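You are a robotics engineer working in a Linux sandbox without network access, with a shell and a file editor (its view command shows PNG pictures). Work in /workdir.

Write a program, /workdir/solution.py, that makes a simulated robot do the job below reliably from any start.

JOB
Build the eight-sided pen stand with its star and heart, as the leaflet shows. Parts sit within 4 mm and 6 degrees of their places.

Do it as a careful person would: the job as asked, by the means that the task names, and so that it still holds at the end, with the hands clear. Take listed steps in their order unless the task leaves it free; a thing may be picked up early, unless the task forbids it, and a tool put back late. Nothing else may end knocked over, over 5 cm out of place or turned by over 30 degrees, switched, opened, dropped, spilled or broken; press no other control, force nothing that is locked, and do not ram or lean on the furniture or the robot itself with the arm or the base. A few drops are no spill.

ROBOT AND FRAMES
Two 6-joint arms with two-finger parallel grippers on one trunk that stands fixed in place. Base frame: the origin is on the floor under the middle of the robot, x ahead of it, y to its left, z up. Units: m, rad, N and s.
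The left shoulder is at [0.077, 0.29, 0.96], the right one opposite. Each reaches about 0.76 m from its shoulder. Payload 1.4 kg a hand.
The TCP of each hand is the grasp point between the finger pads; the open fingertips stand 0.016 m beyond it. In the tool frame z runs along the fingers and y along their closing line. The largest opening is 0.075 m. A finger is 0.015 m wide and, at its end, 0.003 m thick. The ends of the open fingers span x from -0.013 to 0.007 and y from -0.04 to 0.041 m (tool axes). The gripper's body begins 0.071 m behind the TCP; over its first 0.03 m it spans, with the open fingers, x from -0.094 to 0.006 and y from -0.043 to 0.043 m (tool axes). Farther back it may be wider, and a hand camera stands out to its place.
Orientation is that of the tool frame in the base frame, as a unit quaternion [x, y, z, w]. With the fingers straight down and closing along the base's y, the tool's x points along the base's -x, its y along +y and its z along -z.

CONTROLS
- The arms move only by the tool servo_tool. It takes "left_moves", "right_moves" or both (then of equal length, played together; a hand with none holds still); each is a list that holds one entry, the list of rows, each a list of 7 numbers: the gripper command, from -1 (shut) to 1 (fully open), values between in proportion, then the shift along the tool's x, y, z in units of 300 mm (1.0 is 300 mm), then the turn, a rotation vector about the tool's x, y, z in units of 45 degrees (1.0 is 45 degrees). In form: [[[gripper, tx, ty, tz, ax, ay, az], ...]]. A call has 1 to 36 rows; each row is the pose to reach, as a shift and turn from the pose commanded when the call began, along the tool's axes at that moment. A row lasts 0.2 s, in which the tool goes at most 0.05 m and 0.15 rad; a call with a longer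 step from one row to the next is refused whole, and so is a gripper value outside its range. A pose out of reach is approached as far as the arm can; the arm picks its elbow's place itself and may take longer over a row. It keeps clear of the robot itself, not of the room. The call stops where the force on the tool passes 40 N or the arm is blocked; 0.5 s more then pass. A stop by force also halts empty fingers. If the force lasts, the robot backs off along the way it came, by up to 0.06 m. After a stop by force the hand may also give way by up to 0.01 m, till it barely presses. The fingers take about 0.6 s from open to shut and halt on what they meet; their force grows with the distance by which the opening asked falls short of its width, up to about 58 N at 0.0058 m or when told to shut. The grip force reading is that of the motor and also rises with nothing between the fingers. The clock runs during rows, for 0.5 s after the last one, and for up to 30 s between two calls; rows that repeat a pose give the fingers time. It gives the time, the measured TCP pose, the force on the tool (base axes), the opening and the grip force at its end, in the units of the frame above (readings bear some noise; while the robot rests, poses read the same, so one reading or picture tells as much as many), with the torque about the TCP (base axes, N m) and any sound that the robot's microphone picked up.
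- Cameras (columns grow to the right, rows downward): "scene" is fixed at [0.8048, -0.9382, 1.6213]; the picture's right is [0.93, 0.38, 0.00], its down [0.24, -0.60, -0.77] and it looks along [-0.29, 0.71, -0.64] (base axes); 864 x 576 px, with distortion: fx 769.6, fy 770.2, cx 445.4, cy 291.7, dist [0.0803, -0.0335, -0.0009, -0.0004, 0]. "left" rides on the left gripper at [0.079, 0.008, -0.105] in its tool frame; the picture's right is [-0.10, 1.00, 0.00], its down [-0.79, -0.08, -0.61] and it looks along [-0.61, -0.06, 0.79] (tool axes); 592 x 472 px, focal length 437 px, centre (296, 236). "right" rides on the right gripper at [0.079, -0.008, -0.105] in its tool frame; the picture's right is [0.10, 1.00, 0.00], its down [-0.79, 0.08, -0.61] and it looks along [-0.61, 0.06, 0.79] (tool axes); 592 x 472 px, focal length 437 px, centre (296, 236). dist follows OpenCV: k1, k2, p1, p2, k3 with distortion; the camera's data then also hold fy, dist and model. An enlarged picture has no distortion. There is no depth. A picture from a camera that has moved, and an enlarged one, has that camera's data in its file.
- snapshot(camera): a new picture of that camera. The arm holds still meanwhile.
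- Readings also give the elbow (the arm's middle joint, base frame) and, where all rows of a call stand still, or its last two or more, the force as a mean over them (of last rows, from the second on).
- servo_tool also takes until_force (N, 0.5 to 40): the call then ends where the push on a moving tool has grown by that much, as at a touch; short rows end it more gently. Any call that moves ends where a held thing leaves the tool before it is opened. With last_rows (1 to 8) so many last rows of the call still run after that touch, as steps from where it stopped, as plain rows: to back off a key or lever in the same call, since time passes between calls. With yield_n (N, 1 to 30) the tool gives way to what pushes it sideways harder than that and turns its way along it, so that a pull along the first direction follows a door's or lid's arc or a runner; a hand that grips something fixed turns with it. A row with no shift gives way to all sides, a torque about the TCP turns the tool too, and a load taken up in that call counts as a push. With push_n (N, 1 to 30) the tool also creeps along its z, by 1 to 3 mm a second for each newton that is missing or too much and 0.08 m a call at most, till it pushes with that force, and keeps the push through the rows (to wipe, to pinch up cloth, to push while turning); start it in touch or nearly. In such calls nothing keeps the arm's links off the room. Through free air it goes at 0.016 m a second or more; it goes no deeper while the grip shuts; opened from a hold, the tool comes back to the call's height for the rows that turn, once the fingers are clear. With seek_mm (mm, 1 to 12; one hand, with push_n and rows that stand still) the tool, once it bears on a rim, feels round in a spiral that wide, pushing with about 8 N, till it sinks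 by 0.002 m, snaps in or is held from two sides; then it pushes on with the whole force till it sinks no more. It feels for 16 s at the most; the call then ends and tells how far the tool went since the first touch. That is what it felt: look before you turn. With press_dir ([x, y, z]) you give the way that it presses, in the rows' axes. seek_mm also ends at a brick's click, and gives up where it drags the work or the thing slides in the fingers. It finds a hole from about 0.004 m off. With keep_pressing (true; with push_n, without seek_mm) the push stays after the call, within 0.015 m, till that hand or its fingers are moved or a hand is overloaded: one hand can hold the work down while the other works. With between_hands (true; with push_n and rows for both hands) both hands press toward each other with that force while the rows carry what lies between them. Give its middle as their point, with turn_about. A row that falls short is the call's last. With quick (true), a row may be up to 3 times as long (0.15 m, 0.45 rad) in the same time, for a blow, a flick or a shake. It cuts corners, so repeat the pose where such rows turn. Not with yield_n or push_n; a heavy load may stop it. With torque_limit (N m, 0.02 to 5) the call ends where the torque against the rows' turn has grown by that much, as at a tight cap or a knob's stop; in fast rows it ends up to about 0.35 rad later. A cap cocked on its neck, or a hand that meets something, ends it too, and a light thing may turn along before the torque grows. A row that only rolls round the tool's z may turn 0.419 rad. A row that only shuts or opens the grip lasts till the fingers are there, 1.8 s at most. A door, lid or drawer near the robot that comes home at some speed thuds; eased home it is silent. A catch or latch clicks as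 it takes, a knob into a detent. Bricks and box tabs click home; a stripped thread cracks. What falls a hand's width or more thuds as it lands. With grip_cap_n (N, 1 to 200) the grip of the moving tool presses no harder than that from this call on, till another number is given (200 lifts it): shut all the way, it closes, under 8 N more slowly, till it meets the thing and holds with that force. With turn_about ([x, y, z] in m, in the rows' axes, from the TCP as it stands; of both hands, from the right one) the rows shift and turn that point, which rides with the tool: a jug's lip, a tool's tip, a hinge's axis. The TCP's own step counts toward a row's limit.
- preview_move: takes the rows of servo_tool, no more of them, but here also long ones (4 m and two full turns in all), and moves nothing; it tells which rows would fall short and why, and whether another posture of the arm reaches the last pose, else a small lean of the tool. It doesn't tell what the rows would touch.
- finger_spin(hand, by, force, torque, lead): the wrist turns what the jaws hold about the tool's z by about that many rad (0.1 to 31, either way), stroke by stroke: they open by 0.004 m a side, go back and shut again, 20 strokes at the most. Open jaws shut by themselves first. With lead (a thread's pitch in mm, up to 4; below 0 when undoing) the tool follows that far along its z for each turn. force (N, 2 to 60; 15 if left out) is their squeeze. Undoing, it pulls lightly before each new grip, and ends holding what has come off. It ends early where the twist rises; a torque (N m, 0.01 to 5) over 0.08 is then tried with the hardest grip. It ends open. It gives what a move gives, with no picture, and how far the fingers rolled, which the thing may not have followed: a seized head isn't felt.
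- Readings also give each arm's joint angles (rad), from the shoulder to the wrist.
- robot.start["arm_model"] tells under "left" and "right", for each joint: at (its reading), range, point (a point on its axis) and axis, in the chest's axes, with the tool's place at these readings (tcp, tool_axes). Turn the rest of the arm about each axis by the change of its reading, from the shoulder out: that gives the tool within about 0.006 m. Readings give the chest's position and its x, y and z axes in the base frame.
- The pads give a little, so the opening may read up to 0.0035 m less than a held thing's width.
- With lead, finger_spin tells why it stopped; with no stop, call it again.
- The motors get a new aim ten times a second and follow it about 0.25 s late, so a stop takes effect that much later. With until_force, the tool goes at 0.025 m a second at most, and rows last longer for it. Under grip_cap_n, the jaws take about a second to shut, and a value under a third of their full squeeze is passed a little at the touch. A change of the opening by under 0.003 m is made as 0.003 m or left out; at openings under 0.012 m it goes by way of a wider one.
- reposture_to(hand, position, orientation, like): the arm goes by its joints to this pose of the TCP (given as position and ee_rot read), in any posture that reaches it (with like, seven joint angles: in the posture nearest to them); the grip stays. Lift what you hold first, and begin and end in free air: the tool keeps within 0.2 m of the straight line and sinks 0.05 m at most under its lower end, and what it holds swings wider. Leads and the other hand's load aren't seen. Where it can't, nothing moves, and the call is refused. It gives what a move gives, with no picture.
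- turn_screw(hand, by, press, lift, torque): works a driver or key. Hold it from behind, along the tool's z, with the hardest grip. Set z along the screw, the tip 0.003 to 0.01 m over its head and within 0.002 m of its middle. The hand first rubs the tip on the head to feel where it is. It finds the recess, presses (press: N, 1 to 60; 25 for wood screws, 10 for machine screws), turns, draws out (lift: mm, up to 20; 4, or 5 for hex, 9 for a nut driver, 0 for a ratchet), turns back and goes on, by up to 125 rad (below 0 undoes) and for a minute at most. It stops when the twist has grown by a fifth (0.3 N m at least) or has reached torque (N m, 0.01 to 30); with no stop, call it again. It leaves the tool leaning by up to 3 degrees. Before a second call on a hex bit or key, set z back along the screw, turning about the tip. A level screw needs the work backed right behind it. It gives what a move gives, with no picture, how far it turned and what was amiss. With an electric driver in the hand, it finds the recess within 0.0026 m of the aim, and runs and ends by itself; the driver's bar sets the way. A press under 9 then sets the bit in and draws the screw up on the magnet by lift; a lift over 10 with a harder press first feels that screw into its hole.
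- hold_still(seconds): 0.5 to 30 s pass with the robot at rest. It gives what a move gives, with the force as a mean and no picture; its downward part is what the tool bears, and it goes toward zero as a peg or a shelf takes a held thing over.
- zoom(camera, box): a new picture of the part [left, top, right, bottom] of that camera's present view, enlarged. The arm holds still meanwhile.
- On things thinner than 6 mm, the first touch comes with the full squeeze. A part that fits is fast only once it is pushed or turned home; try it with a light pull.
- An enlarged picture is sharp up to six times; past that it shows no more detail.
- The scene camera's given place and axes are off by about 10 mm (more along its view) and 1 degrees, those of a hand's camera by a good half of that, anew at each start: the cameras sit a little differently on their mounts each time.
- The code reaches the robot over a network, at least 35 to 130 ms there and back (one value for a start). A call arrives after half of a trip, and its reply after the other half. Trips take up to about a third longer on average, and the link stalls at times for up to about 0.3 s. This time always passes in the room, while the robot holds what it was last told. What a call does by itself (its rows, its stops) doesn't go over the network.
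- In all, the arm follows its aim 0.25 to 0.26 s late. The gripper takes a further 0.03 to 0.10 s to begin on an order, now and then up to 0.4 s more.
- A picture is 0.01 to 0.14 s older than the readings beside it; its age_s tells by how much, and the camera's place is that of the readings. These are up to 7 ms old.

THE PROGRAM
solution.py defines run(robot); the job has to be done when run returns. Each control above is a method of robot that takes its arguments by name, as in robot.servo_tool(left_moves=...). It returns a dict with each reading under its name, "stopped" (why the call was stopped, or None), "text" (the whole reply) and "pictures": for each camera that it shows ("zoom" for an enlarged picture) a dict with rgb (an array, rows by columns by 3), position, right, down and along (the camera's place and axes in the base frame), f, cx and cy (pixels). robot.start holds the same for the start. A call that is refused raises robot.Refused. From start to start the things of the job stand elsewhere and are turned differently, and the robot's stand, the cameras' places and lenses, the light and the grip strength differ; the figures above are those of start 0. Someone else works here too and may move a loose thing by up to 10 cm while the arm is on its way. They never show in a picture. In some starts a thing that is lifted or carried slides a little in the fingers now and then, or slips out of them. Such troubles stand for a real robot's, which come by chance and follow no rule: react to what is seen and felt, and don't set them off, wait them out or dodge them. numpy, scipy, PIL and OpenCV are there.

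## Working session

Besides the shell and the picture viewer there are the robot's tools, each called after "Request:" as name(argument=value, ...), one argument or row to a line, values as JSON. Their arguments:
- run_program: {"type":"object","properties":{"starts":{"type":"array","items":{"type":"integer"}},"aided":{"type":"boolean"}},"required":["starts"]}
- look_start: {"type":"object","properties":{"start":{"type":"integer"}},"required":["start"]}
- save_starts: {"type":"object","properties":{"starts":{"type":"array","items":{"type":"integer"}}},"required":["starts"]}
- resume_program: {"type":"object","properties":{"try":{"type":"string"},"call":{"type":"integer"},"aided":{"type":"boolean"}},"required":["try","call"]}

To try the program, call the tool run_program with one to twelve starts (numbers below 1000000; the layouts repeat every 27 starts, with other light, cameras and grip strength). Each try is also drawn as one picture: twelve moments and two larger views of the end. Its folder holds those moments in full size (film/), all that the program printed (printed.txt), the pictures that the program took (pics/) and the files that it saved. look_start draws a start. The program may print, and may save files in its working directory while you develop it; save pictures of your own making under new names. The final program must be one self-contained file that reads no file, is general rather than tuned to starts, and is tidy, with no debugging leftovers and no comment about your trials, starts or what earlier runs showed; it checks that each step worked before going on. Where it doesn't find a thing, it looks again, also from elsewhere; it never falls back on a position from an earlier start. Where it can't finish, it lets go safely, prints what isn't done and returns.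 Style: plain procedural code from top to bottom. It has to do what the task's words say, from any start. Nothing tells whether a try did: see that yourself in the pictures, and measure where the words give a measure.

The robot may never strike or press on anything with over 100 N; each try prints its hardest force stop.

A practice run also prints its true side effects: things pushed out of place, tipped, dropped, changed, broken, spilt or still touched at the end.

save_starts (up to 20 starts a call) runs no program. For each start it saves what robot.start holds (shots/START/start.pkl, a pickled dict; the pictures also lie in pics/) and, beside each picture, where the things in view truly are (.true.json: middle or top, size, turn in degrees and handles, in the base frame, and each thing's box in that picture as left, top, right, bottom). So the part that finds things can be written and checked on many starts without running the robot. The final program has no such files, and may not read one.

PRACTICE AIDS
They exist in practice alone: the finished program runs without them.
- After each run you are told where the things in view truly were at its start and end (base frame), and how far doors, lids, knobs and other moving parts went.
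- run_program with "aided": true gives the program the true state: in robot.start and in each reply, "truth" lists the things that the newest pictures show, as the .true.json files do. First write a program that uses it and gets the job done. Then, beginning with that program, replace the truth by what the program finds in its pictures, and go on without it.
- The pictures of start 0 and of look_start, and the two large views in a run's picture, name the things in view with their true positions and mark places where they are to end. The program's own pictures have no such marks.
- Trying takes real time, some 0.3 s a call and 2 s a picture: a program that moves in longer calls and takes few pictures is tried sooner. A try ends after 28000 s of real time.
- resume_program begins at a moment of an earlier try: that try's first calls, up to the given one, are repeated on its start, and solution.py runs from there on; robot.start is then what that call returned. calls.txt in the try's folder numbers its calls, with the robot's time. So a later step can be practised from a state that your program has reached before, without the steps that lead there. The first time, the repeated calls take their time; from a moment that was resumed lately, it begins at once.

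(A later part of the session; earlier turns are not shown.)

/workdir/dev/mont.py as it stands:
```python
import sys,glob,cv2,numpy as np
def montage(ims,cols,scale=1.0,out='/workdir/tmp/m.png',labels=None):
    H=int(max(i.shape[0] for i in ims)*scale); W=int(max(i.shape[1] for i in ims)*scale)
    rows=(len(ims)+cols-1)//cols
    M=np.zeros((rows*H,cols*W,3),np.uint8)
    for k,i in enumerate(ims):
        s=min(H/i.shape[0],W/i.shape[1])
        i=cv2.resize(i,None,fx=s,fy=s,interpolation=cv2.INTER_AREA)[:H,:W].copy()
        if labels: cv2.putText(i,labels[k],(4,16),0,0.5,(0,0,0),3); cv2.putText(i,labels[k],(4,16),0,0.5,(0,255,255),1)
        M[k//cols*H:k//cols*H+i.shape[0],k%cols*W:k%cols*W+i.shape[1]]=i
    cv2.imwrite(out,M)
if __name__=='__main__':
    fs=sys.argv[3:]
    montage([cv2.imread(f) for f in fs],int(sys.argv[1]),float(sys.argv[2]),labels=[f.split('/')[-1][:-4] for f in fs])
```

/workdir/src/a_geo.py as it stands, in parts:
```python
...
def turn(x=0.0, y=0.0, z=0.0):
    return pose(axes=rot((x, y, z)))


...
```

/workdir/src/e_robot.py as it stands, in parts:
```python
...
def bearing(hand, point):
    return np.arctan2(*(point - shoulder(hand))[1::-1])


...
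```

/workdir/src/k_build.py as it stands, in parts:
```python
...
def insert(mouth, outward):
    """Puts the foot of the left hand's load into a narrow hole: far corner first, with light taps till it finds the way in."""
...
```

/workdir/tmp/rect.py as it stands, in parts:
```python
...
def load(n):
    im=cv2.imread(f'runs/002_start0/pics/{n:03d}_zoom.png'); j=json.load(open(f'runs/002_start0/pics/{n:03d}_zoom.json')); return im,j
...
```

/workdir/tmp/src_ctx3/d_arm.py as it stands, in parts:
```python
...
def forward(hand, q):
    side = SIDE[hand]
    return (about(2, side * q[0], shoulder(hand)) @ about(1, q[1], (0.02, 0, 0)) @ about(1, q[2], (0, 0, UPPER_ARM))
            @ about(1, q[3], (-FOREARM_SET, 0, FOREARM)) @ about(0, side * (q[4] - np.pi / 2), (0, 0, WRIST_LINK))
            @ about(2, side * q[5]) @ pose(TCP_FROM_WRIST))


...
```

```bash
cd /workdir && cat dev/harness.py; ls runs; ls runs/019_start3 | head -30; cat dev/lib.py
```

```text
# ======== dev harness
import pickle, time, sys, traceback
np.set_printoptions(precision=1,suppress=True,linewidth=200)
DEV=SimpleNamespace(calls=0,n=0,t0=time.time(),truth=[],views=[],out=open('log.txt','w'),pics=True)
def say(*a):
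    print('#%d'%DEV.calls,*a,file=DEV.out,flush=True)
def shout(*a): say(*a); print('#%d'%DEV.calls,*a)
_call=call
def call(control,**a):
    r=_call(control,**a); DEV.calls+=1; DEV.last=r
    if r.get('truth'):
        t=r['truth']; t=t.get('things',t) if isinstance(t,dict) else t
        DEV.truth=t
    if r.get('stopped'): shout('STOP',r['stopped'][:150])
    elif 'out of reach' in r.get('text',''): shout('OUT OF REACH')
    for line in r.get('text','').split('\n'):
        if 'sound' in line or 'hear' in line.split(':')[0]: say('SOUND',line[:150])
    return r
def pstr(F): return '(%.1f %.1f %.1f | %.1f %.1f %.1f)'%(*(F[:3,3]*1000),*(rotvec(F)/DEG))
def overlay(view,things,others=[],reach=2):
    im=np.clip(view['rgb'][...,::-1]*170,0,255).astype(np.uint8)
    if not things: return im
    o=outline_of(view,things,others)
    if len(o[0])==0: return im
    f,w=find_edges(view,o,reach)
    for u,ww in zip(project(view,o[0]),w):
        cv2.circle(im,tuple((u*16).astype(int)),14,(0,255,0) if ww>0.1 else (255,0,0),-1,cv2.LINE_AA,4)
    return im
def show(tag,view,things=[],others=[]):
    DEV.n+=1; cv2.imwrite('v%04d_%d_%s.jpg'%(DEV.calls,DEV.n,tag),overlay(view,things,others))
def checkpoint(tag):
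    d={k:v for k,v in vars(job).items() if k not in('robot','reading')}
    pickle.dump(d,open('ck_%d_%s.pkl'%(DEV.calls,tag),'wb'))
def restore(robot,path):
    vars(job).update(pickle.load(open(path,'rb'))); job.robot=robot; job.reading=robot.start
    DEV.calls=int(path.split('ck_')[-1].split('_')[0])
    if 'left_position' not in job.reading: call('hold_still',seconds=0.5)
def force(hand): return np.array(job.reading[hand+'_ft_force'])
def around(name,before=None,after=None):
    f=globals()[name]
    def g(*a,**k):
        b=before(*a,**k) if before else None
        try: r=f(*a,**k)
        except Stuck:
            if after: after('STUCK',b,*a,**k)
            raise
        if after: after(r,b,*a,**k)
        return r
    globals()[name]=g
_look=look
def look(*a,**k):
    v=_look(*a,**k); DEV.views=DEV.views[-3:]+[v]; return v
_fit=fit
def fit(*a,**k):
    r=_fit(*a,**k); DEV.shares=getattr(DEV,'shares',[])[-3:]+[r[1]]; return r
def _ml(r,b,hand,doubt):
    a=job.arms[hand]; T=tool(hand)
    say('  measure',r or '',np.array(DEV.shares[-3:])*100,'change',pstr(inv(T@b[0])@load_pose(hand)),'base',pstr(inv(b[1])@job.poses['base'])[:10], 'at',pstr(inv(target(hand,DEV.seat))@load_pose(hand)))
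    if DEV.pics or r:
        for v in DEV.views[-2:]: show('m',v,[(job.kinds[a.load],load_pose(hand))]+things_of(['base']),things_of(standing('base')))
around('measure_load',lambda hand,doubt:(job.arms[hand].hold.copy(),job.poses['base'].copy()),_ml)
def _rf(r,b,camera,name,*a):
    say('  refit',camera,name,r,'%.2f'%DEV.shares[-1],pstr(inv(b)@job.poses[name]))
    if not r or DEV.shares[-1]<0.6: show('refit',DEV.views[-1],things_of(group_of(name)),things_of(standing(*group_of(name))))
around('refit',lambda camera,name,*a:job.poses[name].copy(),_rf)
around('find',None,lambda r,b,name,*a:say('  find',name,r))
around('pinch',None,lambda r,b,hand,name,grasp,w,f:say('  pinch',name,r or '','tilt %.0f off %.0f'%(np.arccos(-grasp[2,2])/DEG,wrap(heading_of(grasp)-bearing(hand,grasp[:3,3]))/DEG),'width',opening(hand),pstr(inv(grasp)@tool(hand))))
around('insert',lambda m,o:setattr(DEV,'seat',m))
around('lower_onto',lambda m,o:setattr(DEV,'seat',m))
around('offset_from',None,lambda r,b,hand,seat:say('    offset',r,'F',force(hand)))
around('set_aside',lambda n,p:say('ASIDE',n))
around('slide_base',lambda c,p:say('SLIDE',c[0],len(p)),lambda r,b,c,p:say('  slid',pstr(inv(p[-1])@job.poses['base'])))
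around('sight',None,lambda r,b,*a:say('  sight',r,'%.2f'%DEV.shares[-1]))
around('regroup',lambda:say('REGROUP'))
DEV.log=[]
def _sd(r,b,hand,c,**o):
    a=job.arms[hand]; DEV.log.append(dict(n=DEV.calls,hand=hand,by=[f.name for f in traceback.extract_stack()][-7:-2],aim=a.aim.copy(),sag=a.sag.copy(),sent=a.sent.copy(),q=joints(hand),q0=b,path=np.array(c),F=force(hand),load=a.load))
around('send',lambda hand,c,**o:joints(hand),_sd)
def tell_truth():
    T=DEV.truth
    base=[t for t in T if t['name']=='pen stand base']
    if not base: return
    B=pose(base[0]['centre'])@turn(z=base[0]['yaw']*DEG)@shift(0.026,0,-base[0]['size'][2]/2)
    out=[]
    for t in T:
        p=carry(inv(B),t['centre'])*1000
        if t is not base[0] and np.hypot(*p[:2])<90: out.append('%s r%.0f a%.0f z%.0f t%d'%(t['name'].split()[0][:2]+t['name'].split()[-1][:2],np.hypot(*p[:2]),np.arctan2(p[1],p[0])/DEG,(t['foot_top_z'][0]-TABLE)*1000,t['tilt']))
    say('TRUTH',', '.join(out))
def run(robot):
    first=0
    if FROM: restore(robot,FROM); first=int(FROM.split('_')[-1][1:-4])
    else: begin(robot)
    for number in range(first,min(UPTO,len(STEPS))):
        aim,step,arguments=STEPS[number]
        checkpoint('s%d'%number); say('=====',number,aim,'%.0fs'%(time.time()-DEV.t0))
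        if not attempt(step,arguments): shout('GAVE UP',aim); break
        if DEV.truth: tell_truth()
    else: checkpoint('s%d'%(number+1))
    attempt(regroup,()); look('scene',points_of(things_of(group_of('base'))),0.03) if 'base' in job.poses else 0; tell_truth()
    pickle.dump(DEV.log,open('log.pkl','wb')); shout('end %.0fs'%(time.time()-DEV.t0))
002_start0
003_start12
004_start12
005_start19
006_start12
007_start12
008_start12
009_start12
010_start12
011_start12
012_start12
013_start12
014_start12
015_start12
016_start12
017_start12
018_start3
019_start3
calls.txt
ck_125_s4.pkl
ck_182_s5.pkl
ck_232_s6.pkl
ck_268_s7.pkl
ck_315_s8.pkl
ck_345_s9.pkl
ck_384_s10.pkl
ck_438_s11.pkl
ck_85_s3.pkl
film
film.png
log.pkl
log.txt
pics
printed.txt
solution.py
v0099_1_m.jpg
v0099_2_m.jpg
v0103_3_m.jpg
v0103_4_m.jpg
v0109_5_m.jpg
v0109_6_m.jpg
v0115_7_m.jpg
v0115_8_m.jpg
v0121_10_m.jpg
v0121_9_m.jpg
v0138_11_m.jpg
v0138_12_m.jpg
v0142_13_m.jpg
import sys,pickle,json,glob,time
sys.path.insert(0,'/workdir/dev')
for _f in sorted(glob.glob('/workdir/src/[a-y]_*.py')): exec(compile(open(_f).read(),_f,'exec'))
from mont import montage
np.set_printoptions(precision=4,suppress=True,linewidth=200)
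def overlay(view,things,others=[],s=1,reach=2):
    im=np.clip(view['rgb'][...,::-1]*170,0,255).astype(np.uint8)
    im=cv2.resize(im,None,fx=s,fy=s,interpolation=cv2.INTER_CUBIC)
    o=outline_of(view,things,others)
    if len(o[0])==0: return im
    f,w=find_edges(view,o,reach)
    for u,ww in zip(project(view,o[0]),w):
        cv2.circle(im,tuple((((u+0.5)*s-0.5)*16).astype(int)),16,(0,255,0) if ww>0.1 else (255,0,0),-1,cv2.LINE_AA,4)
    return im
PAL=np.array([(160,160,160),(30,30,30),(200,0,200),(180,130,255),(0,0,255),(30,90,170),(170,220,240),(0,255,255),(0,180,0)],np.uint8)
def classim(view): return PAL[view['classes']]
def truth_of(s): return json.load(open(glob.glob(f'/workdir/shots/{s}/pics/*scene.true.json')[0]))['things']
def true_things(tr):
    out=[]
    for t in tr:
        k={'pen stand base':'base','card liner':'liner','eight-sided rim':'rim','card star':'star','card heart':'heart','plain stave':'plain','green stave':'green','stave holder':'holder'}.get(t['name'])
        if not k: continue
        F=pose(t['centre'])@turn(z=t['yaw']*DEG)@turn(x=-t['tilt']*DEG)@shift(0.026 if k=='base' else 0,0,-t['size'][2]/2)
        out.append((k,F))
    return out
```

View /workdir/start0/pics/000_scene.png

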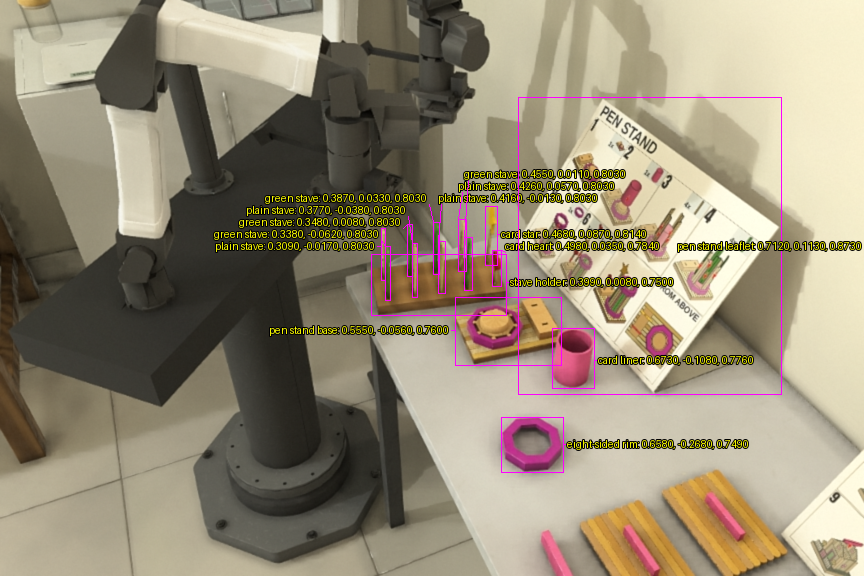

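```bash
cd /workdir && ls runs/002_start0/pics | head -30; ls tmp | head -40; grep -n "=====\|TRUTH" runs/019_start3/log.txt | cut -c1-330
```

```text
000_left.json
000_left.png
000_right.json
000_right.png
000_scene.json
000_scene.png
001_zoom.json
001_zoom.png
002_zoom.json
002_zoom.png
003_zoom.json
003_zoom.png
004_zoom.json
004_zoom.png
005_zoom.json
005_zoom.png
006_zoom.json
006_zoom.png
007_zoom.json
007_zoom.png
008_zoom.json
008_zoom.png
a.png
b.png
cal12.pkl
col.py
err12.pkl
g.pkl
leaflet.png
m.png
rect.py
src_ctx3
t1.py
t2.py
t3.py
t4.py
t5.py
t6.py
1:#85 ===== 3 stave 1 is in 78s
20:#125 TRUTH cali r0 a73 z30 t0, plst r32 a-1 z14 t0
21:#125 ===== 4 stave 2 is in 134s
50:#182 TRUTH cali r1 a-44 z30 t0, plst r31 a-2 z14 t0, plst r31 a179 z14 t2
51:#182 ===== 5 stave 3 is in 207s
74:#232 TRUTH cali r1 a-12 z30 t0, plst r31 a-91 z14 t0, plst r32 a-1 z14 t0, plst r31 a180 z14 t0
75:#232 ===== 6 stave 4 is in 286s
93:#268 TRUTH cali r1 a-12 z30 t0, plst r31 a-91 z14 t0, plst r32 a-1 z14 t0, plst r31 a180 z14 t0, plst r32 a88 z14 t0
94:#268 ===== 7 stave 5 is in 338s
116:#315 TRUTH cali r0 a54 z30 t0, plst r34 a-91 z14 t3, plst r33 a-1 z14 t3, grst r31 a-45 z14 t0, plst r32 a-180 z14 t0, plst r31 a92 z14 t0
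117:#315 ===== 8 stave 6 is in 402s
132:#345 TRUTH cali r1 a-94 z30 t0, plst r34 a-91 z14 t3, plst r33 a-1 z14 t3, grst r31 a-45 z14 t0, plst r30 a180 z14 t2, plst r31 a92 z14 t0, grst r31 a136 z14 t0
133:#345 ===== 9 stave 7 is in 444s
150:#384 TRUTH cali r0 a54 z30 t0, plst r34 a-91 z14 t3, grst r32 a47 z14 t0, plst r33 a-1 z14 t3, grst r34 a-47 z14 t3, plst r30 a180 z14 t1, plst r34 a88 z14 t3, grst r34 a136 z14 t3
151:#384 ===== 10 stave 8 is in 508s
180:#438 TRUTH cali r0 a54 z30 t0, plst r34 a-91 z14 t3, grst r31 a46 z14 t0, plst r33 a-1 z14 t3, grst r34 a-47 z14 t3, plst r34 a179 z14 t3, grst r31 a-135 z14 t0, plst r34 a88 z14 t3, grst r34 a136 z14 t3
181:#438 ===== 11 the rim is on 573s
247:#572 TRUTH cali r0 a54 z30 t0, plst r31 a-92 z14 t1, grst r32 a47 z14 t0, plst r32 a0 z14 t0, grst r31 a-45 z14 t0, plst r30 a180 z14 t2, grst r30 a-135 z14 t2, plst r34 a88 z14 t3, grst r31 a136 z14 t0
```

View /workdir/tmp/leaflet.png

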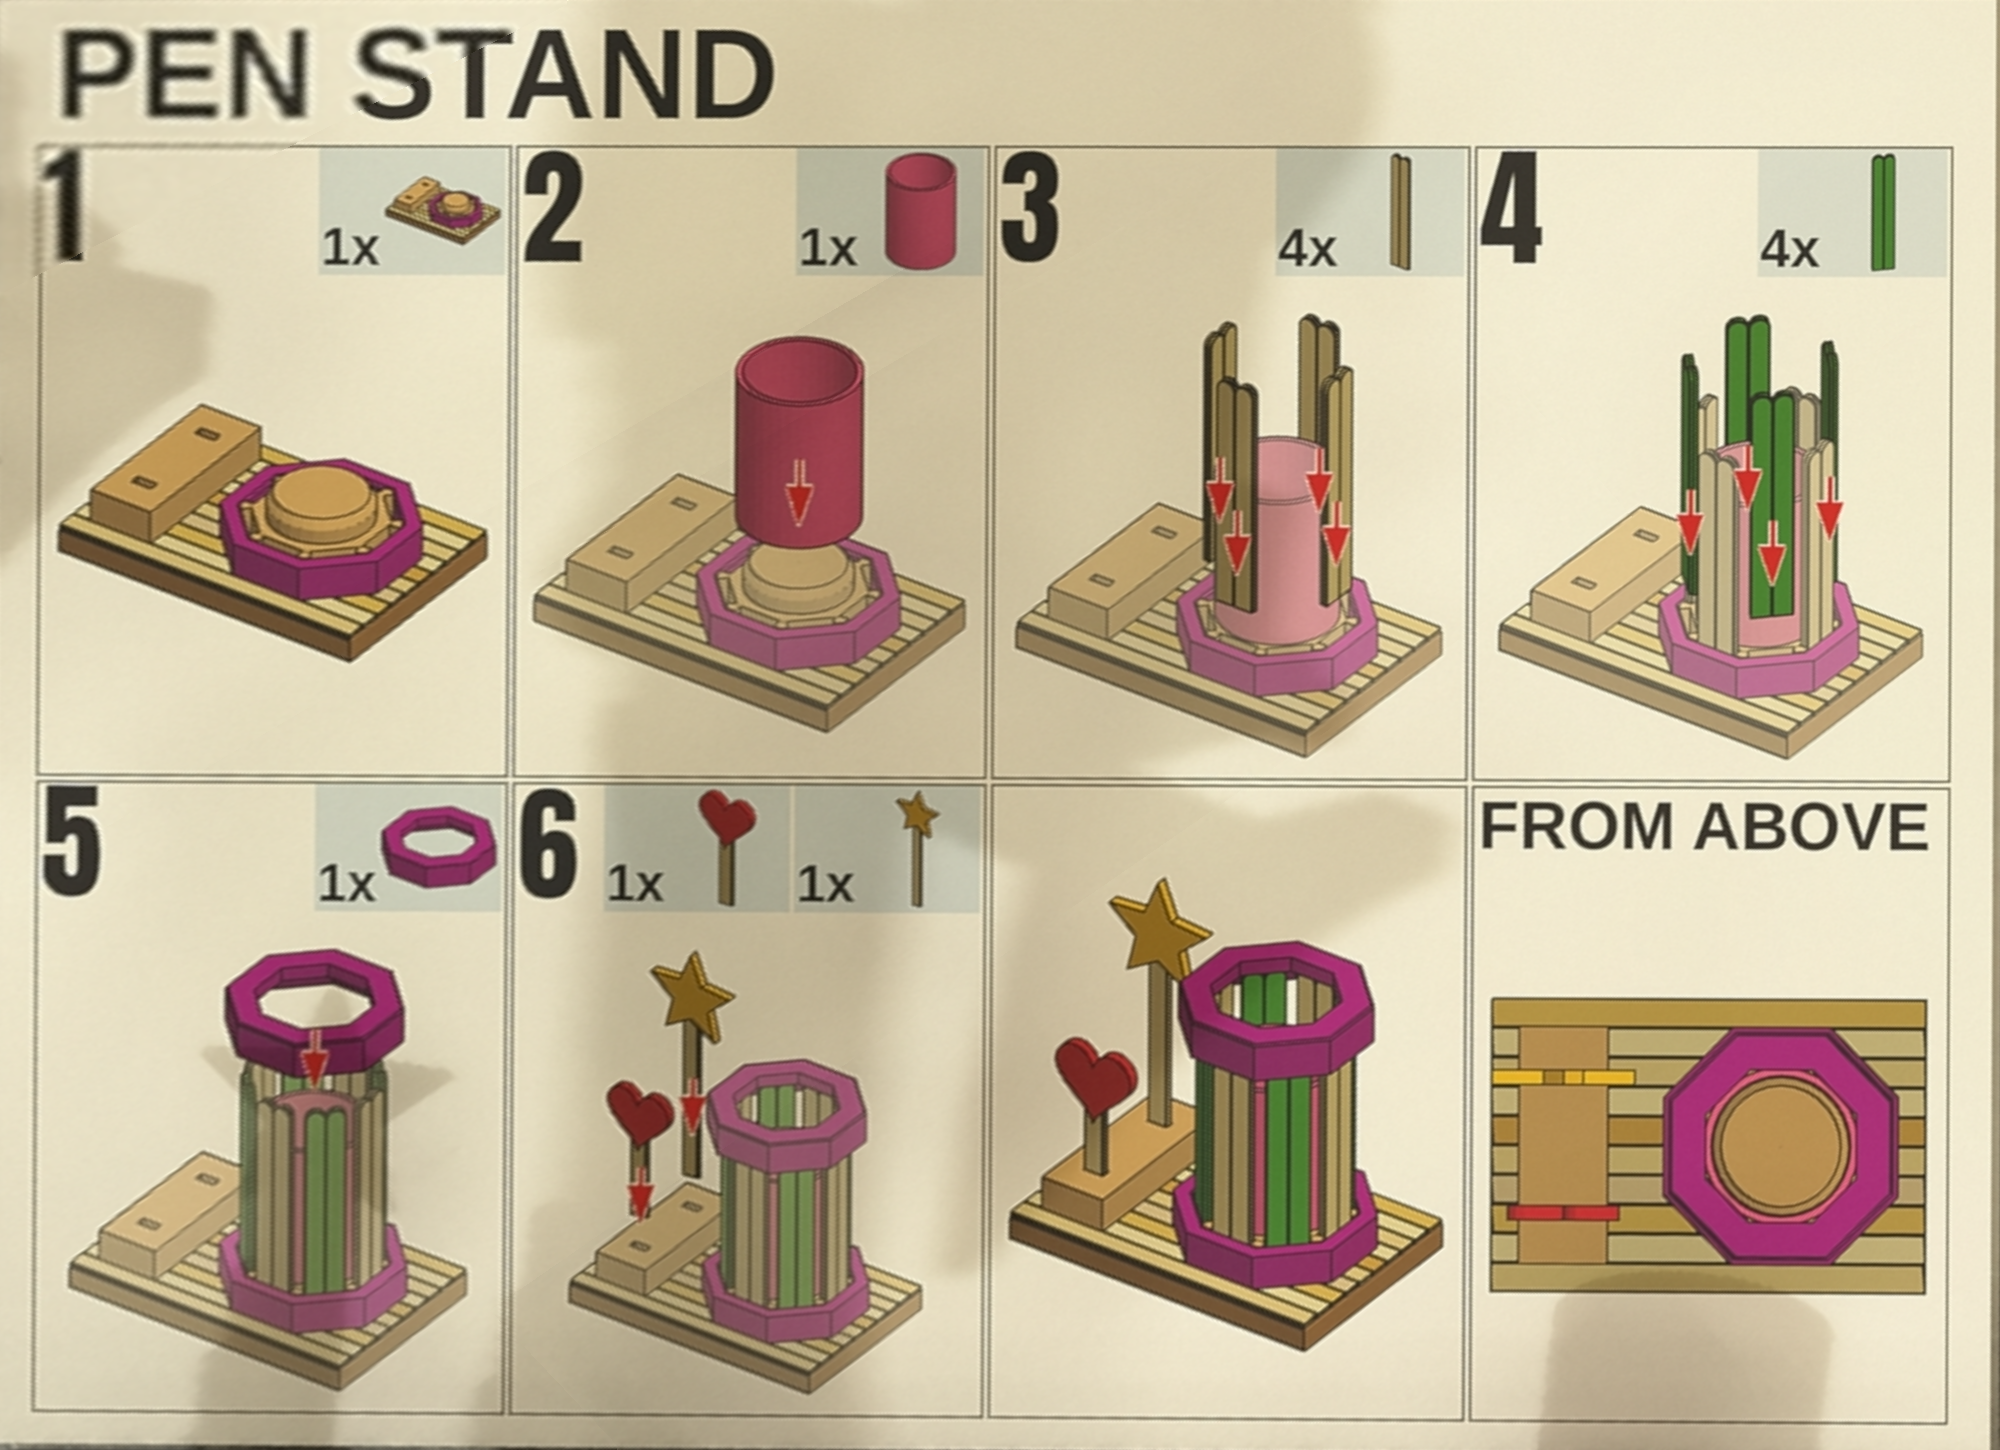

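```bash
cd /workdir && sed -n 181,247p runs/019_start3/log.txt | cut -c1-200
```

```text
#438 ===== 11 the rim is on 573s
#441   refit scene base True 0.92 (0.0 -0.0 -0.0 | -0.0 0.0 -0.0)
#442   refit scene rim True 0.97 (-0.0 -0.0 -0.0 | -0.0 0.0 0.1)
#445   refit right rim False 0.00 (0.0 0.0 -0.0 | -0.0 0.0 0.0)
#445 REGROUP
#451   refit scene base True 0.91 (0.0 0.0 -0.0 | -0.0 0.0 0.0)
#452   refit scene rim False 0.04 (0.0 0.0 -0.0 | -0.0 0.0 0.0)
#454   refit scene rim True 0.97 (-0.2 -1.0 -0.0 | -0.0 0.0 3.6)
#454   find rim True
#457   refit right rim True 1.00 (0.4 0.9 0.0 | -0.0 -0.0 -0.1)
#461   pinch rim  tilt 45 off -4 width 0.0126 (1.7 0.7 -0.5 | -0.1 -0.2 0.0)
#465   measure  [89.1 78.6 80.1] change (-1.1 -0.1 -0.7 | -0.6 -0.2 0.4) base (-0.0 -0.0 at (-3.1 1.3 40.7 | -0.6 0.0 1.1)
#468   measure  [89.6 84.  78.7] change (-0.4 1.3 -0.0 | -0.1 0.0 0.0) base (-0.0 -0.0 at (-0.6 0.7 19.9 | -0.2 -0.1 0.1)
#468     offset [-0.6  0.7 19.9] F [ 0.6 -0.4 -1.1]
#471   measure  [89.8 81.8 82.7] change (0.1 0.8 1.5 | -0.2 0.1 0.1) base (0.0 -0.0  at (9.0 3.0 12.2 | 0.6 -2.5 -0.0)
#471     offset [ 9.   3.  12.2] F [-1.5  0.1  3.8]
#476   measure  [90.7 81.8 80.9] change (-0.3 -1.6 -1.5 | -0.1 0.3 -0.0) base (-0.0 0.0  at (0.1 -1.6 18.2 | -0.1 0.2 -0.1)
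#476     offset [ 0.1 -1.6 18.2] F [-0.4  0.7  0.4]
#479   measure  [92.1 82.  85.4] change (0.8 -1.0 1.2 | -0.1 -0.3 0.0) base (0.0 -0.0  at (8.6 2.0 12.0 | 0.8 -2.5 0.0)
#479     offset [ 8.6  2.  12. ] F [ 0.3 -0.1  4.9]
#483   measure  [92.1 83.  75.2] change (-0.9 1.5 -1.4 | -0.0 0.2 -0.0) base (-0.0 0.0  at (-1.5 1.8 17.8 | -0.1 0.2 0.3)
#483     offset [-1.5  1.8 17.8] F [-1.  -0.5 -1.2]
#486   measure  [90.2 84.1 83.6] change (0.1 1.1 1.5 | -0.1 -0.4 0.1) base (0.0 -0.0  at (8.3 2.6 11.9 | 0.6 -2.8 -0.4)
#486     offset [ 8.3  2.6 11.9] F [-0.8  0.3  4.1]
#490   measure  [91.6 82.4 80. ] change (-0.5 -0.7 -1.4 | -0.1 0.3 -0.0) base (0.0 0.0 - at (-0.4 -0.3 18.0 | -0.1 0.3 -0.0)
#490     offset [-0.4 -0.3 18. ] F [-1.2 -0.3 -0.4]
#493   measure  [93.  81.9 82.9] change (0.9 0.4 1.4 | -0.1 -0.3 0.0) base (0.0 -0.0  at (8.1 2.8 11.9 | 0.8 -2.4 -0.1)
#493     offset [ 8.1  2.8 11.9] F [-1.7 -1.3  2.7]
#494 REGROUP
#499   refit scene base True 0.93 (0.0 0.0 -0.0 | -0.0 0.0 -0.0)
#502   measure  [91.4 81.4 79. ] change (-0.0 -2.6 -0.5 | 0.1 0.3 -0.0) base (0.0 -0.0  at (2.4 -1.1 45.3 | 0.2 -0.6 0.0)
#506   measure  [90.7 81.8 81.7] change (-0.6 1.9 -0.9 | -0.0 -0.0 -0.0) base (-0.0 -0.0 at (-0.9 2.8 19.8 | -0.0 0.0 0.0)
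#506     offset [-0.9  2.8 19.8] F [-0.7  0.8 -0.9]
#510   measure  [90.  79.8 80.9] change (0.1 -0.8 0.1 | -0.0 0.1 -0.1) base (0.0 0.0 - at (1.1 -0.9 21.6 | 0.0 -0.0 0.1)
#510     offset [ 1.1 -0.9 21.6] F [-0.7  0.2 -0.5]
#513   measure  [91.8 81.6 81.9] change (0.8 -1.0 1.1 | -0.1 -0.2 0.0) base (0.0 0.0 - at (8.9 2.2 12.1 | 0.8 -2.7 -0.0)
#513     offset [ 8.9  2.2 12.1] F [1.1 0.5 4.4]
#518   measure  [91.9 84.2 75.6] change (-0.8 1.6 -1.1 | -0.0 0.2 -0.0) base (0.0 0.0 - at (-1.9 1.6 19.1 | -0.0 0.3 -0.1)
#518     offset [-1.9  1.6 19.1] F [-1.1 -0.9 -1.3]
#521   measure  [90.9 82.  82.5] change (0.2 0.8 1.2 | -0.0 -0.4 0.0) base (0.0 -0.0  at (8.1 4.1 12.0 | 0.8 -2.7 0.0)
#521     offset [ 8.1  4.1 12. ] F [ 0.6 -0.2  3.1]
#525   measure  [90.3 83.3 77.7] change (-0.1 -1.4 -1.1 | -0.1 0.5 -0.0) base (-0.0 0.0  at (-0.9 -0.8 19.1 | -0.1 0.5 -0.1)
#525     offset [-0.9 -0.8 19.1] F [ 1.1 -0.2 -1. ]
#528   measure  [91.  82.9 80.1] change (0.5 -0.9 1.2 | -0.1 -0.2 -0.0) base (0.0 -0.0  at (8.8 2.0 11.9 | 0.4 -2.4 0.4)
#528     offset [ 8.8  2.  11.9] F [1.2 0.8 4.2]
#529 REGROUP
#534   refit scene base True 0.92 (0.0 0.0 0.0 | -0.0 0.0 -0.0)
#537   measure  [92.1 83.1 83.3] change (-0.2 -0.2 -0.6 | 0.1 -0.0 -0.1) base (-0.0 -0.0 at (3.0 1.2 41.9 | 0.3 -0.2 0.4)
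#541   measure  [90.5 81.6 77.7] change (-0.4 1.7 -0.6 | -0.1 0.1 -0.0) base (-0.0 0.0  at (0.3 1.5 19.4 | -0.2 0.0 0.2)
#541     offset [ 0.3  1.5 19.4] F [-1.4 -1.  -0.3]
#544   measure  [89.5 84.2 70.9] change (0.5 0.6 1.4 | -0.1 -0.5 0.1) base (0.0 -0.0  at (9.7 3.5 12.0 | 0.7 -2.6 -0.2)
#544     offset [ 9.7  3.5 12. ] F [-0.7  1.2  3.6]
#548   measure  [89.6 82.6 78.5] change (-0.5 -0.6 -1.3 | -0.1 0.6 0.0) base (-0.0 0.1  at (-0.2 -0.4 17.7 | -0.2 0.6 0.0)
#548     offset [-0.2 -0.4 17.7] F [-0.7 -0.7 -0.3]
#551   measure  [91.8 81.8 81.9] change (1.0 -0.9 1.3 | -0.1 -0.2 0.1) base (0.0 -0.0  at (9.4 2.9 12.0 | 0.9 -2.6 0.1)
#551     offset [ 9.4  2.9 12. ] F [-0.1 -0.3  5.2]
#555   measure  [90.5 81.6 75.1] change (-1.1 1.1 -1.5 | -0.0 0.2 -0.0) base (-0.0 0.0  at (-1.5 0.9 17.8 | 0.0 0.4 -0.0)
#555     offset [-1.5  0.9 17.8] F [ 0.5  0.4 -0.4]
#558   measure  [91.2 85.1 76.7] change (0.4 0.2 1.5 | -0.1 -0.2 0.1) base (0.0 0.0 - at (9.4 0.3 11.7 | 0.2 -2.6 -0.0)
#558     offset [ 9.4  0.3 11.7] F [0.7 1.3 4.1]
#563   measure  [90.2 81.7 83.3] change (-0.3 0.1 -1.4 | -0.0 0.2 -0.0) base (0.0 -0.0  at (-0.9 -0.1 17.2 | -0.1 0.1 0.0)
#563     offset [-0.9 -0.1 17.2] F [-1.3 -0.6  0. ]
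#566   measure  [91.6 81.5 88.3] change (0.5 0.2 1.0 | -0.1 -0.2 0.0) base (0.0 -0.1  at (7.5 2.4 8.4 | 0.7 -2.1 -0.1)
#566     offset [7.5 2.4 8.4] F [-0.2 -0.4  4.1]
#567 GAVE UP the rim is on
#567 REGROUP
#572 TRUTH cali r0 a54 z30 t0, plst r31 a-92 z14 t1, grst r32 a47 z14 t0, plst r32 a0 z14 t0, grst r31 a-45 z14 t0, plst r30 a180 z14 t2, grst r30 a-135 z14 t2, plst r34 a88 z14 t3, grst r31 a136 z14 
```

```bash
cd /workdir && cat > tmp/fr.py <<'E'
import sys; sys.path.insert(0,'dev')
exec(open('dev/lib.py').read())
np.set_printoptions(precision=1,suppress=True,linewidth=220)
L=pickle.load(open(sys.argv[1],'rb'))
lo,hi=int(sys.argv[2]),int(sys.argv[3])
for e in L:
    if not lo<=e['n']<=hi: continue
    h=e['hand']; A=forward(h,e['aim']); Q=forward(h,e['q']); b=bearing(h,A[:3,3])
    d=(turn(z=-b)[:3,:3]@(Q-A)[:3,3])*1000
    mv=(turn(z=-b)[:3,:3]@(A-forward(h,e['q0']))[:3,3])*1000
    f=lambda v:' '.join('%5.0f'%x for x in v*1000)
    print(e['n'],h[0],'%-22s'%'/'.join([x for x in e['by'] if x not in('g','play','send')][-2:])[-22:],'%2d'%len(e['path']),'mv',f(mv/1000),'err',' '.join('%5.1f'%x for x in d),'| q-aim',f(e['q']-e['aim']),'| q-sent',f(e['q']-e['sent']+e['sag']))
E
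python3 tmp/fr.py runs/019_start3/log.pkl 86 182
```

```text
88 l pick/grip               4 mv     7    -0     0 err  -6.6  -0.0  -0.2 | q-aim    -2   -16    14    12    -1     0 | q-sent     3     3    -0    -5     6     5
89 l pick/travel            10 mv   196   -63  -101 err  -3.2  -1.0  -8.3 | q-aim     2    14     8    -1     1     0 | q-sent    -2    -5    -6    16    -7    -5
91 l pinch/settle           22 mv     3     1     8 err  -1.2   0.5 -23.9 | q-aim    -1    37    52   -81     2     1 | q-sent    -1     4     4    -1     2     1
92 l pinch/settle           21 mv     0     0     0 err   1.4  -0.5   2.8 | q-aim     0    -5    -3    -0    -3    -0 | q-sent    -1    -1     1    -1    -1     1
93 l pinch/step_through      7 mv     0    -0   -24 err  -0.9  -0.5  -3.7 | q-aim     2     6     7   -10     3    -1 | q-sent    -1   -13    -7     7    -0     2
94 l pinch/grip              4 mv     1     0     4 err  -1.7  -0.6  -4.3 | q-aim     2     6    10   -10     2    -3 | q-sent    -1   -13    -4     7    -1     1
95 l pick/step_through       8 mv     1     1    45 err  -0.8  -0.8   2.9 | q-aim     4    -8    -2     9     4    -5 | q-sent     2    11    12    -8     1    -0
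96 l insert/travel          19 mv   121    76     2 err   0.3  -0.5  -0.4 | q-aim     2    -5    12   -14     4     3 | q-sent     5   -24    -2     3    -4    -2
97 l insert/step_through     4 mv    -1   -10    -6 err   0.1  -0.6  -0.3 | q-aim     1     1    -1     1    -2    -2 | q-sent    -4   -13   -15    18   -10    -7
100 l insert/step_through     6 mv     6    -9    -7 err  -0.1  -0.6  -0.7 | q-aim     1     3    -4     4     1    -3 | q-sent    -3   -16    10   -13     8    -8
101 l insert/step_through     5 mv    -0    -7    -5 err   0.5   0.2  -1.6 | q-aim    -1     4    -2    -2    -2    -6 | q-sent    -5   -13   -16    15   -10   -11
104 l insert/step_through     9 mv     1    -2   -13 err  -1.7  -1.0   7.7 | q-aim     2   -17     0    14     1    -1 | q-sent    -2     2   -14    31    -6    -6
105 l insert/step_through     5 mv     2     2    11 err   0.1   0.5   2.9 | q-aim    -1    -2    -8     9    -1    -3 | q-sent     3   -13     6    -8     6    -7
106 l insert/step_through     3 mv    -1     7    -1 err  -0.7  -0.3   1.1 | q-aim     1     0    -6     9     1     1 | q-sent     5    -1     8    -8     9     5
107 l insert/step_through     5 mv     0    -7    -7 err  -0.2  -0.3  -3.5 | q-aim     0    -1    15   -16    -2    -6 | q-sent    -4    -0     1     1    -9   -11
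110 l insert/step_through     9 mv     1    -1   -11 err  -1.8  -0.2   7.9 | q-aim     2   -21     6     8     7     1 | q-sent    -2    -2    -8    25    -1    -4
111 l insert/step_through     5 mv     2     1    10 err  -0.5   0.8   4.3 | q-aim    -1   -12     6    -1     3     1 | q-sent     4   -23    20   -18    11    -4
112 l insert/step_through     3 mv     0     9    -2 err  -1.1   0.1   3.9 | q-aim     0    -8    -1     8     4     7 | q-sent     5   -15    13    -9    11    12
113 l insert/step_through     5 mv     1    -7   -10 err  -0.4   0.1   0.6 | q-aim     1    -7    11    -8     5    -2 | q-sent    -3   -12    -3     9    -3    -7
116 l insert/step_through     9 mv     2    -1   -15 err  -1.3  -0.4   8.0 | q-aim     1   -20     6     6    -0     0 | q-sent    -4    -1    -8    23    -8    -5
117 l insert/step_through     5 mv     1     1    10 err   0.9   1.1   4.5 | q-aim    -2    -6    -5     4     1     1 | q-sent     3   -18     9   -13     8    -3
118 l insert/step_through     3 mv    -1     6    -3 err  -0.3  -0.1   3.9 | q-aim     0    -3   -11    15     0     3 | q-sent     5    -5     3    -2     8     8
119 l insert/step_through     5 mv    -0    -7   -10 err   0.5  -0.2   2.4 | q-aim     1    -5     2    -2     0    -1 | q-sent    -4    -6   -12    15    -7    -6
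122 l insert/step_through     8 mv     0    -1   -17 err   0.5  -1.0   0.9 | q-aim     1     1    -5     3    -4    -1 | q-sent    -4    20   -19    20   -11    -6
123 l insert/step_through    10 mv    -6    -2    -8 err   0.5  -0.6  -0.5 | q-aim     0     4    -6     4    -2     3 | q-sent    -4    23   -20    21   -10     4
124 l let_go/grip             4 mv    -1     1     0 err   0.1   0.3  -1.1 | q-aim    -2     4    -4     3    -5     3 | q-sent    -7    23   -18    20   -13     4
125 l let_go/step_through    10 mv    -0    -1    51 err  -0.6  -1.0   1.1 | q-aim     1     0    -6     9    -3    -0 | q-sent    -3    19     8    -8    -1    -5
128 l pick/grip               4 mv     1     1    -1 err  -0.4  -1.3   2.7 | q-aim     2    -4    -4     7    -2    -0 | q-sent    -2    15    10   -10     0    -5
129 l pick/travel             5 mv  -105    -7   -12 err   1.1   0.7   2.0 | q-aim    -1    -4    -1    -3     2    -0 | q-sent     4    15   -15    14     9     5
131 l pinch/settle           22 mv    -1    -1    -2 err   1.1   0.2 -20.3 | q-aim     0    31    46   -81     2     1 | q-sent     0    -1    -1    -1     2     1
132 l pinch/step_through      7 mv    -0    -0   -25 err  -1.3  -0.9  -3.3 | q-aim     3     3     9   -10     2     1 | q-sent     3   -16    -5     7    10     5
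133 l pinch/grip              4 mv     1     1     3 err  -1.4  -0.6  -3.4 | q-aim     2     3    10   -10     2     0 | q-sent     2   -16    -4     7     9     5
134 l pick/step_through       8 mv     1     1    44 err  -0.2   0.7   1.9 | q-aim    -2    -3    -4     7    -2    -3 | q-sent    -1    16    10   -10     5     2
135 l insert/travel          18 mv   112   -72     4 err   0.6  -1.8  -2.0 | q-aim     4    -1    13   -18     2     0 | q-sent    -1   -20    -1    -1    -5    -5
136 l insert/step_through     4 mv    -1    12    -4 err  -0.4   0.8  -4.2 | q-aim    -0     4     9   -10     5     1 | q-sent     4   -12    -5     7    12     6
139 l insert/step_through     7 mv     9    13    -1 err  -0.7   0.1  -1.4 | q-aim     1     6    -7     8     3    -3 | q-sent     5   -13     7    -9    -5     2
140 l insert/step_through     5 mv     0     7    -5 err  -0.1   1.0  -4.8 | q-aim    -3     8     4    -7    -3     1 | q-sent     2    -9   -10    10     5     6
143 l insert/step_through     8 mv     1     0    -9 err  -2.4   0.2   7.1 | q-aim    -1   -12    -9    25    -0     0 | q-sent     4     7   -23    42     7     5
144 l insert/step_through     5 mv     3    -1    11 err  -1.0  -0.9  -1.0 | q-aim     2     2    -2     5     1    -4 | q-sent    -2   -17    12   -12    -6     1
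145 l insert/step_through     3 mv     1    -8     3 err  -1.1  -2.1  -1.2 | q-aim     4     2    -1     5    -1    -4 | q-sent    -1   -10    13   -12    -9    -8
146 l insert/step_through     5 mv     1     9    -5 err   0.2  -0.5  -2.0 | q-aim     1     5    -2    -0     1     1 | q-sent     6    -4   -16    17     9     6
149 l insert/step_through     9 mv     0     2   -13 err  -2.1   0.4   7.4 | q-aim    -1   -14    -6    21    -3    -2 | q-sent     3     5   -20    38     5     3
150 l insert/step_through     5 mv     2    -1    11 err  -1.5  -1.4  -0.1 | q-aim     2    -1     0     7    -1    -4 | q-sent    -2   -20    14   -10    -9     1
151 l insert/step_through     3 mv     1    -5     2 err  -1.2  -0.6   0.6 | q-aim     2    -1    -2     8    -0    -9 | q-sent    -3    -7    12    -9    -8   -13
152 l insert/step_through     5 mv     1     8    -7 err   0.1   0.9  -1.9 | q-aim    -1     2     4    -5     1     0 | q-sent     3    -2   -10    12     8     5
155 l insert/step_through     8 mv     1     1   -12 err  -1.6   0.5   6.7 | q-aim    -1    -9   -13    25    -0    -1 | q-sent     4    10   -27    42     7     4
156 l insert/step_through     5 mv     2    -1    11 err  -0.4   0.7  -0.2 | q-aim    -1     3    -6     7     1    -6 | q-sent    -5   -15     8   -10    -7    -1
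157 l insert/step_through     3 mv     0   -10     2 err  -1.5  -0.5  -0.6 | q-aim     1     4    -7    13    -2    -8 | q-sent    -4    -6     7    -4    -9   -12
158 l insert/step_through     5 mv     1     8    -5 err  -1.0  -0.1  -3.2 | q-aim     1     5     2     0     4    -0 | q-sent     6    -4   -12    17    12     5
161 l insert/step_through     9 mv     2     2   -11 err  -2.7  -0.1   6.5 | q-aim     0   -13    -4    21    -0     0 | q-sent     5     6   -18    38     7     5
162 l insert/step_through     5 mv     3    -1    12 err  -0.9  -0.3  -1.1 | q-aim     2     3    -2     5     3    -6 | q-sent    -3   -15    12   -12    -5    -1
163 l insert/step_through     3 mv     1   -10     3 err  -1.8  -0.3  -2.9 | q-aim     1     1     6     0    -2    -8 | q-sent    -4   -11    20   -17    -9   -12
164 l insert/step_through     5 mv     1     8    -3 err  -1.3   0.9  -4.6 | q-aim    -1     5     8    -5     2    -2 | q-sent     4    -5    -6    12    10     3
167 l insert/step_through     3 mv     1    -1     4 err  -1.5   0.7  -4.6 | q-aim    -0     2    13    -9     2    -3 | q-sent     3   -17    15    -4     7    -2
170 l insert/step_through     3 mv     1    -1     4 err  -1.2   0.6  -4.2 | q-aim    -0     3    10    -7     2    -2 | q-sent     1   -14     5     2     6    -3
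173 l insert/step_through     8 mv     2     0   -10 err  -1.5   1.0   7.3 | q-aim    -1   -16    -0    13     2    -4 | q-sent     4     3   -14    30    10    -9
174 l insert/step_through     5 mv     2    -2    11 err  -1.9  -0.1  -0.5 | q-aim     1    -3     5     3     2    -2 | q-sent    -3   -22    19   -14    -5    -6
175 l insert/step_through     3 mv     1    -4     2 err   0.1   0.9   2.6 | q-aim    -1     1   -12    12     0    -7 | q-sent    -6    -2     2    -5    -7   -12
176 l insert/step_through     5 mv    -0     6    -9 err  -0.5   0.8  -3.3 | q-aim    -1     3     7    -6     2     2 | q-sent     4     2    -7    11     9     7
179 l insert/step_through     8 mv     1     1   -11 err   0.5  -0.3   1.5 | q-aim     0    -5     4    -5    -1     0 | q-sent     5    14   -10    12     6     5
180 l insert/step_through    10 mv    -6     1    -8 err   0.2   0.0  -1.1 | q-aim     1     4    -3     2     4    -3 | q-sent     6    23   -17    19    12    -8
181 l let_go/grip             4 mv    -0    -0     1 err   0.3   0.9  -1.0 | q-aim    -2     1     3    -6    -2    -2 | q-sent     2    20   -11    11     6    -7
182 l let_go/step_through    10 mv    -1    -1    50 err  -1.5   0.2  -1.0 | q-aim     0    -1     3     4     2    -2 | q-sent    -0    18    17   -13    -5     3
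```

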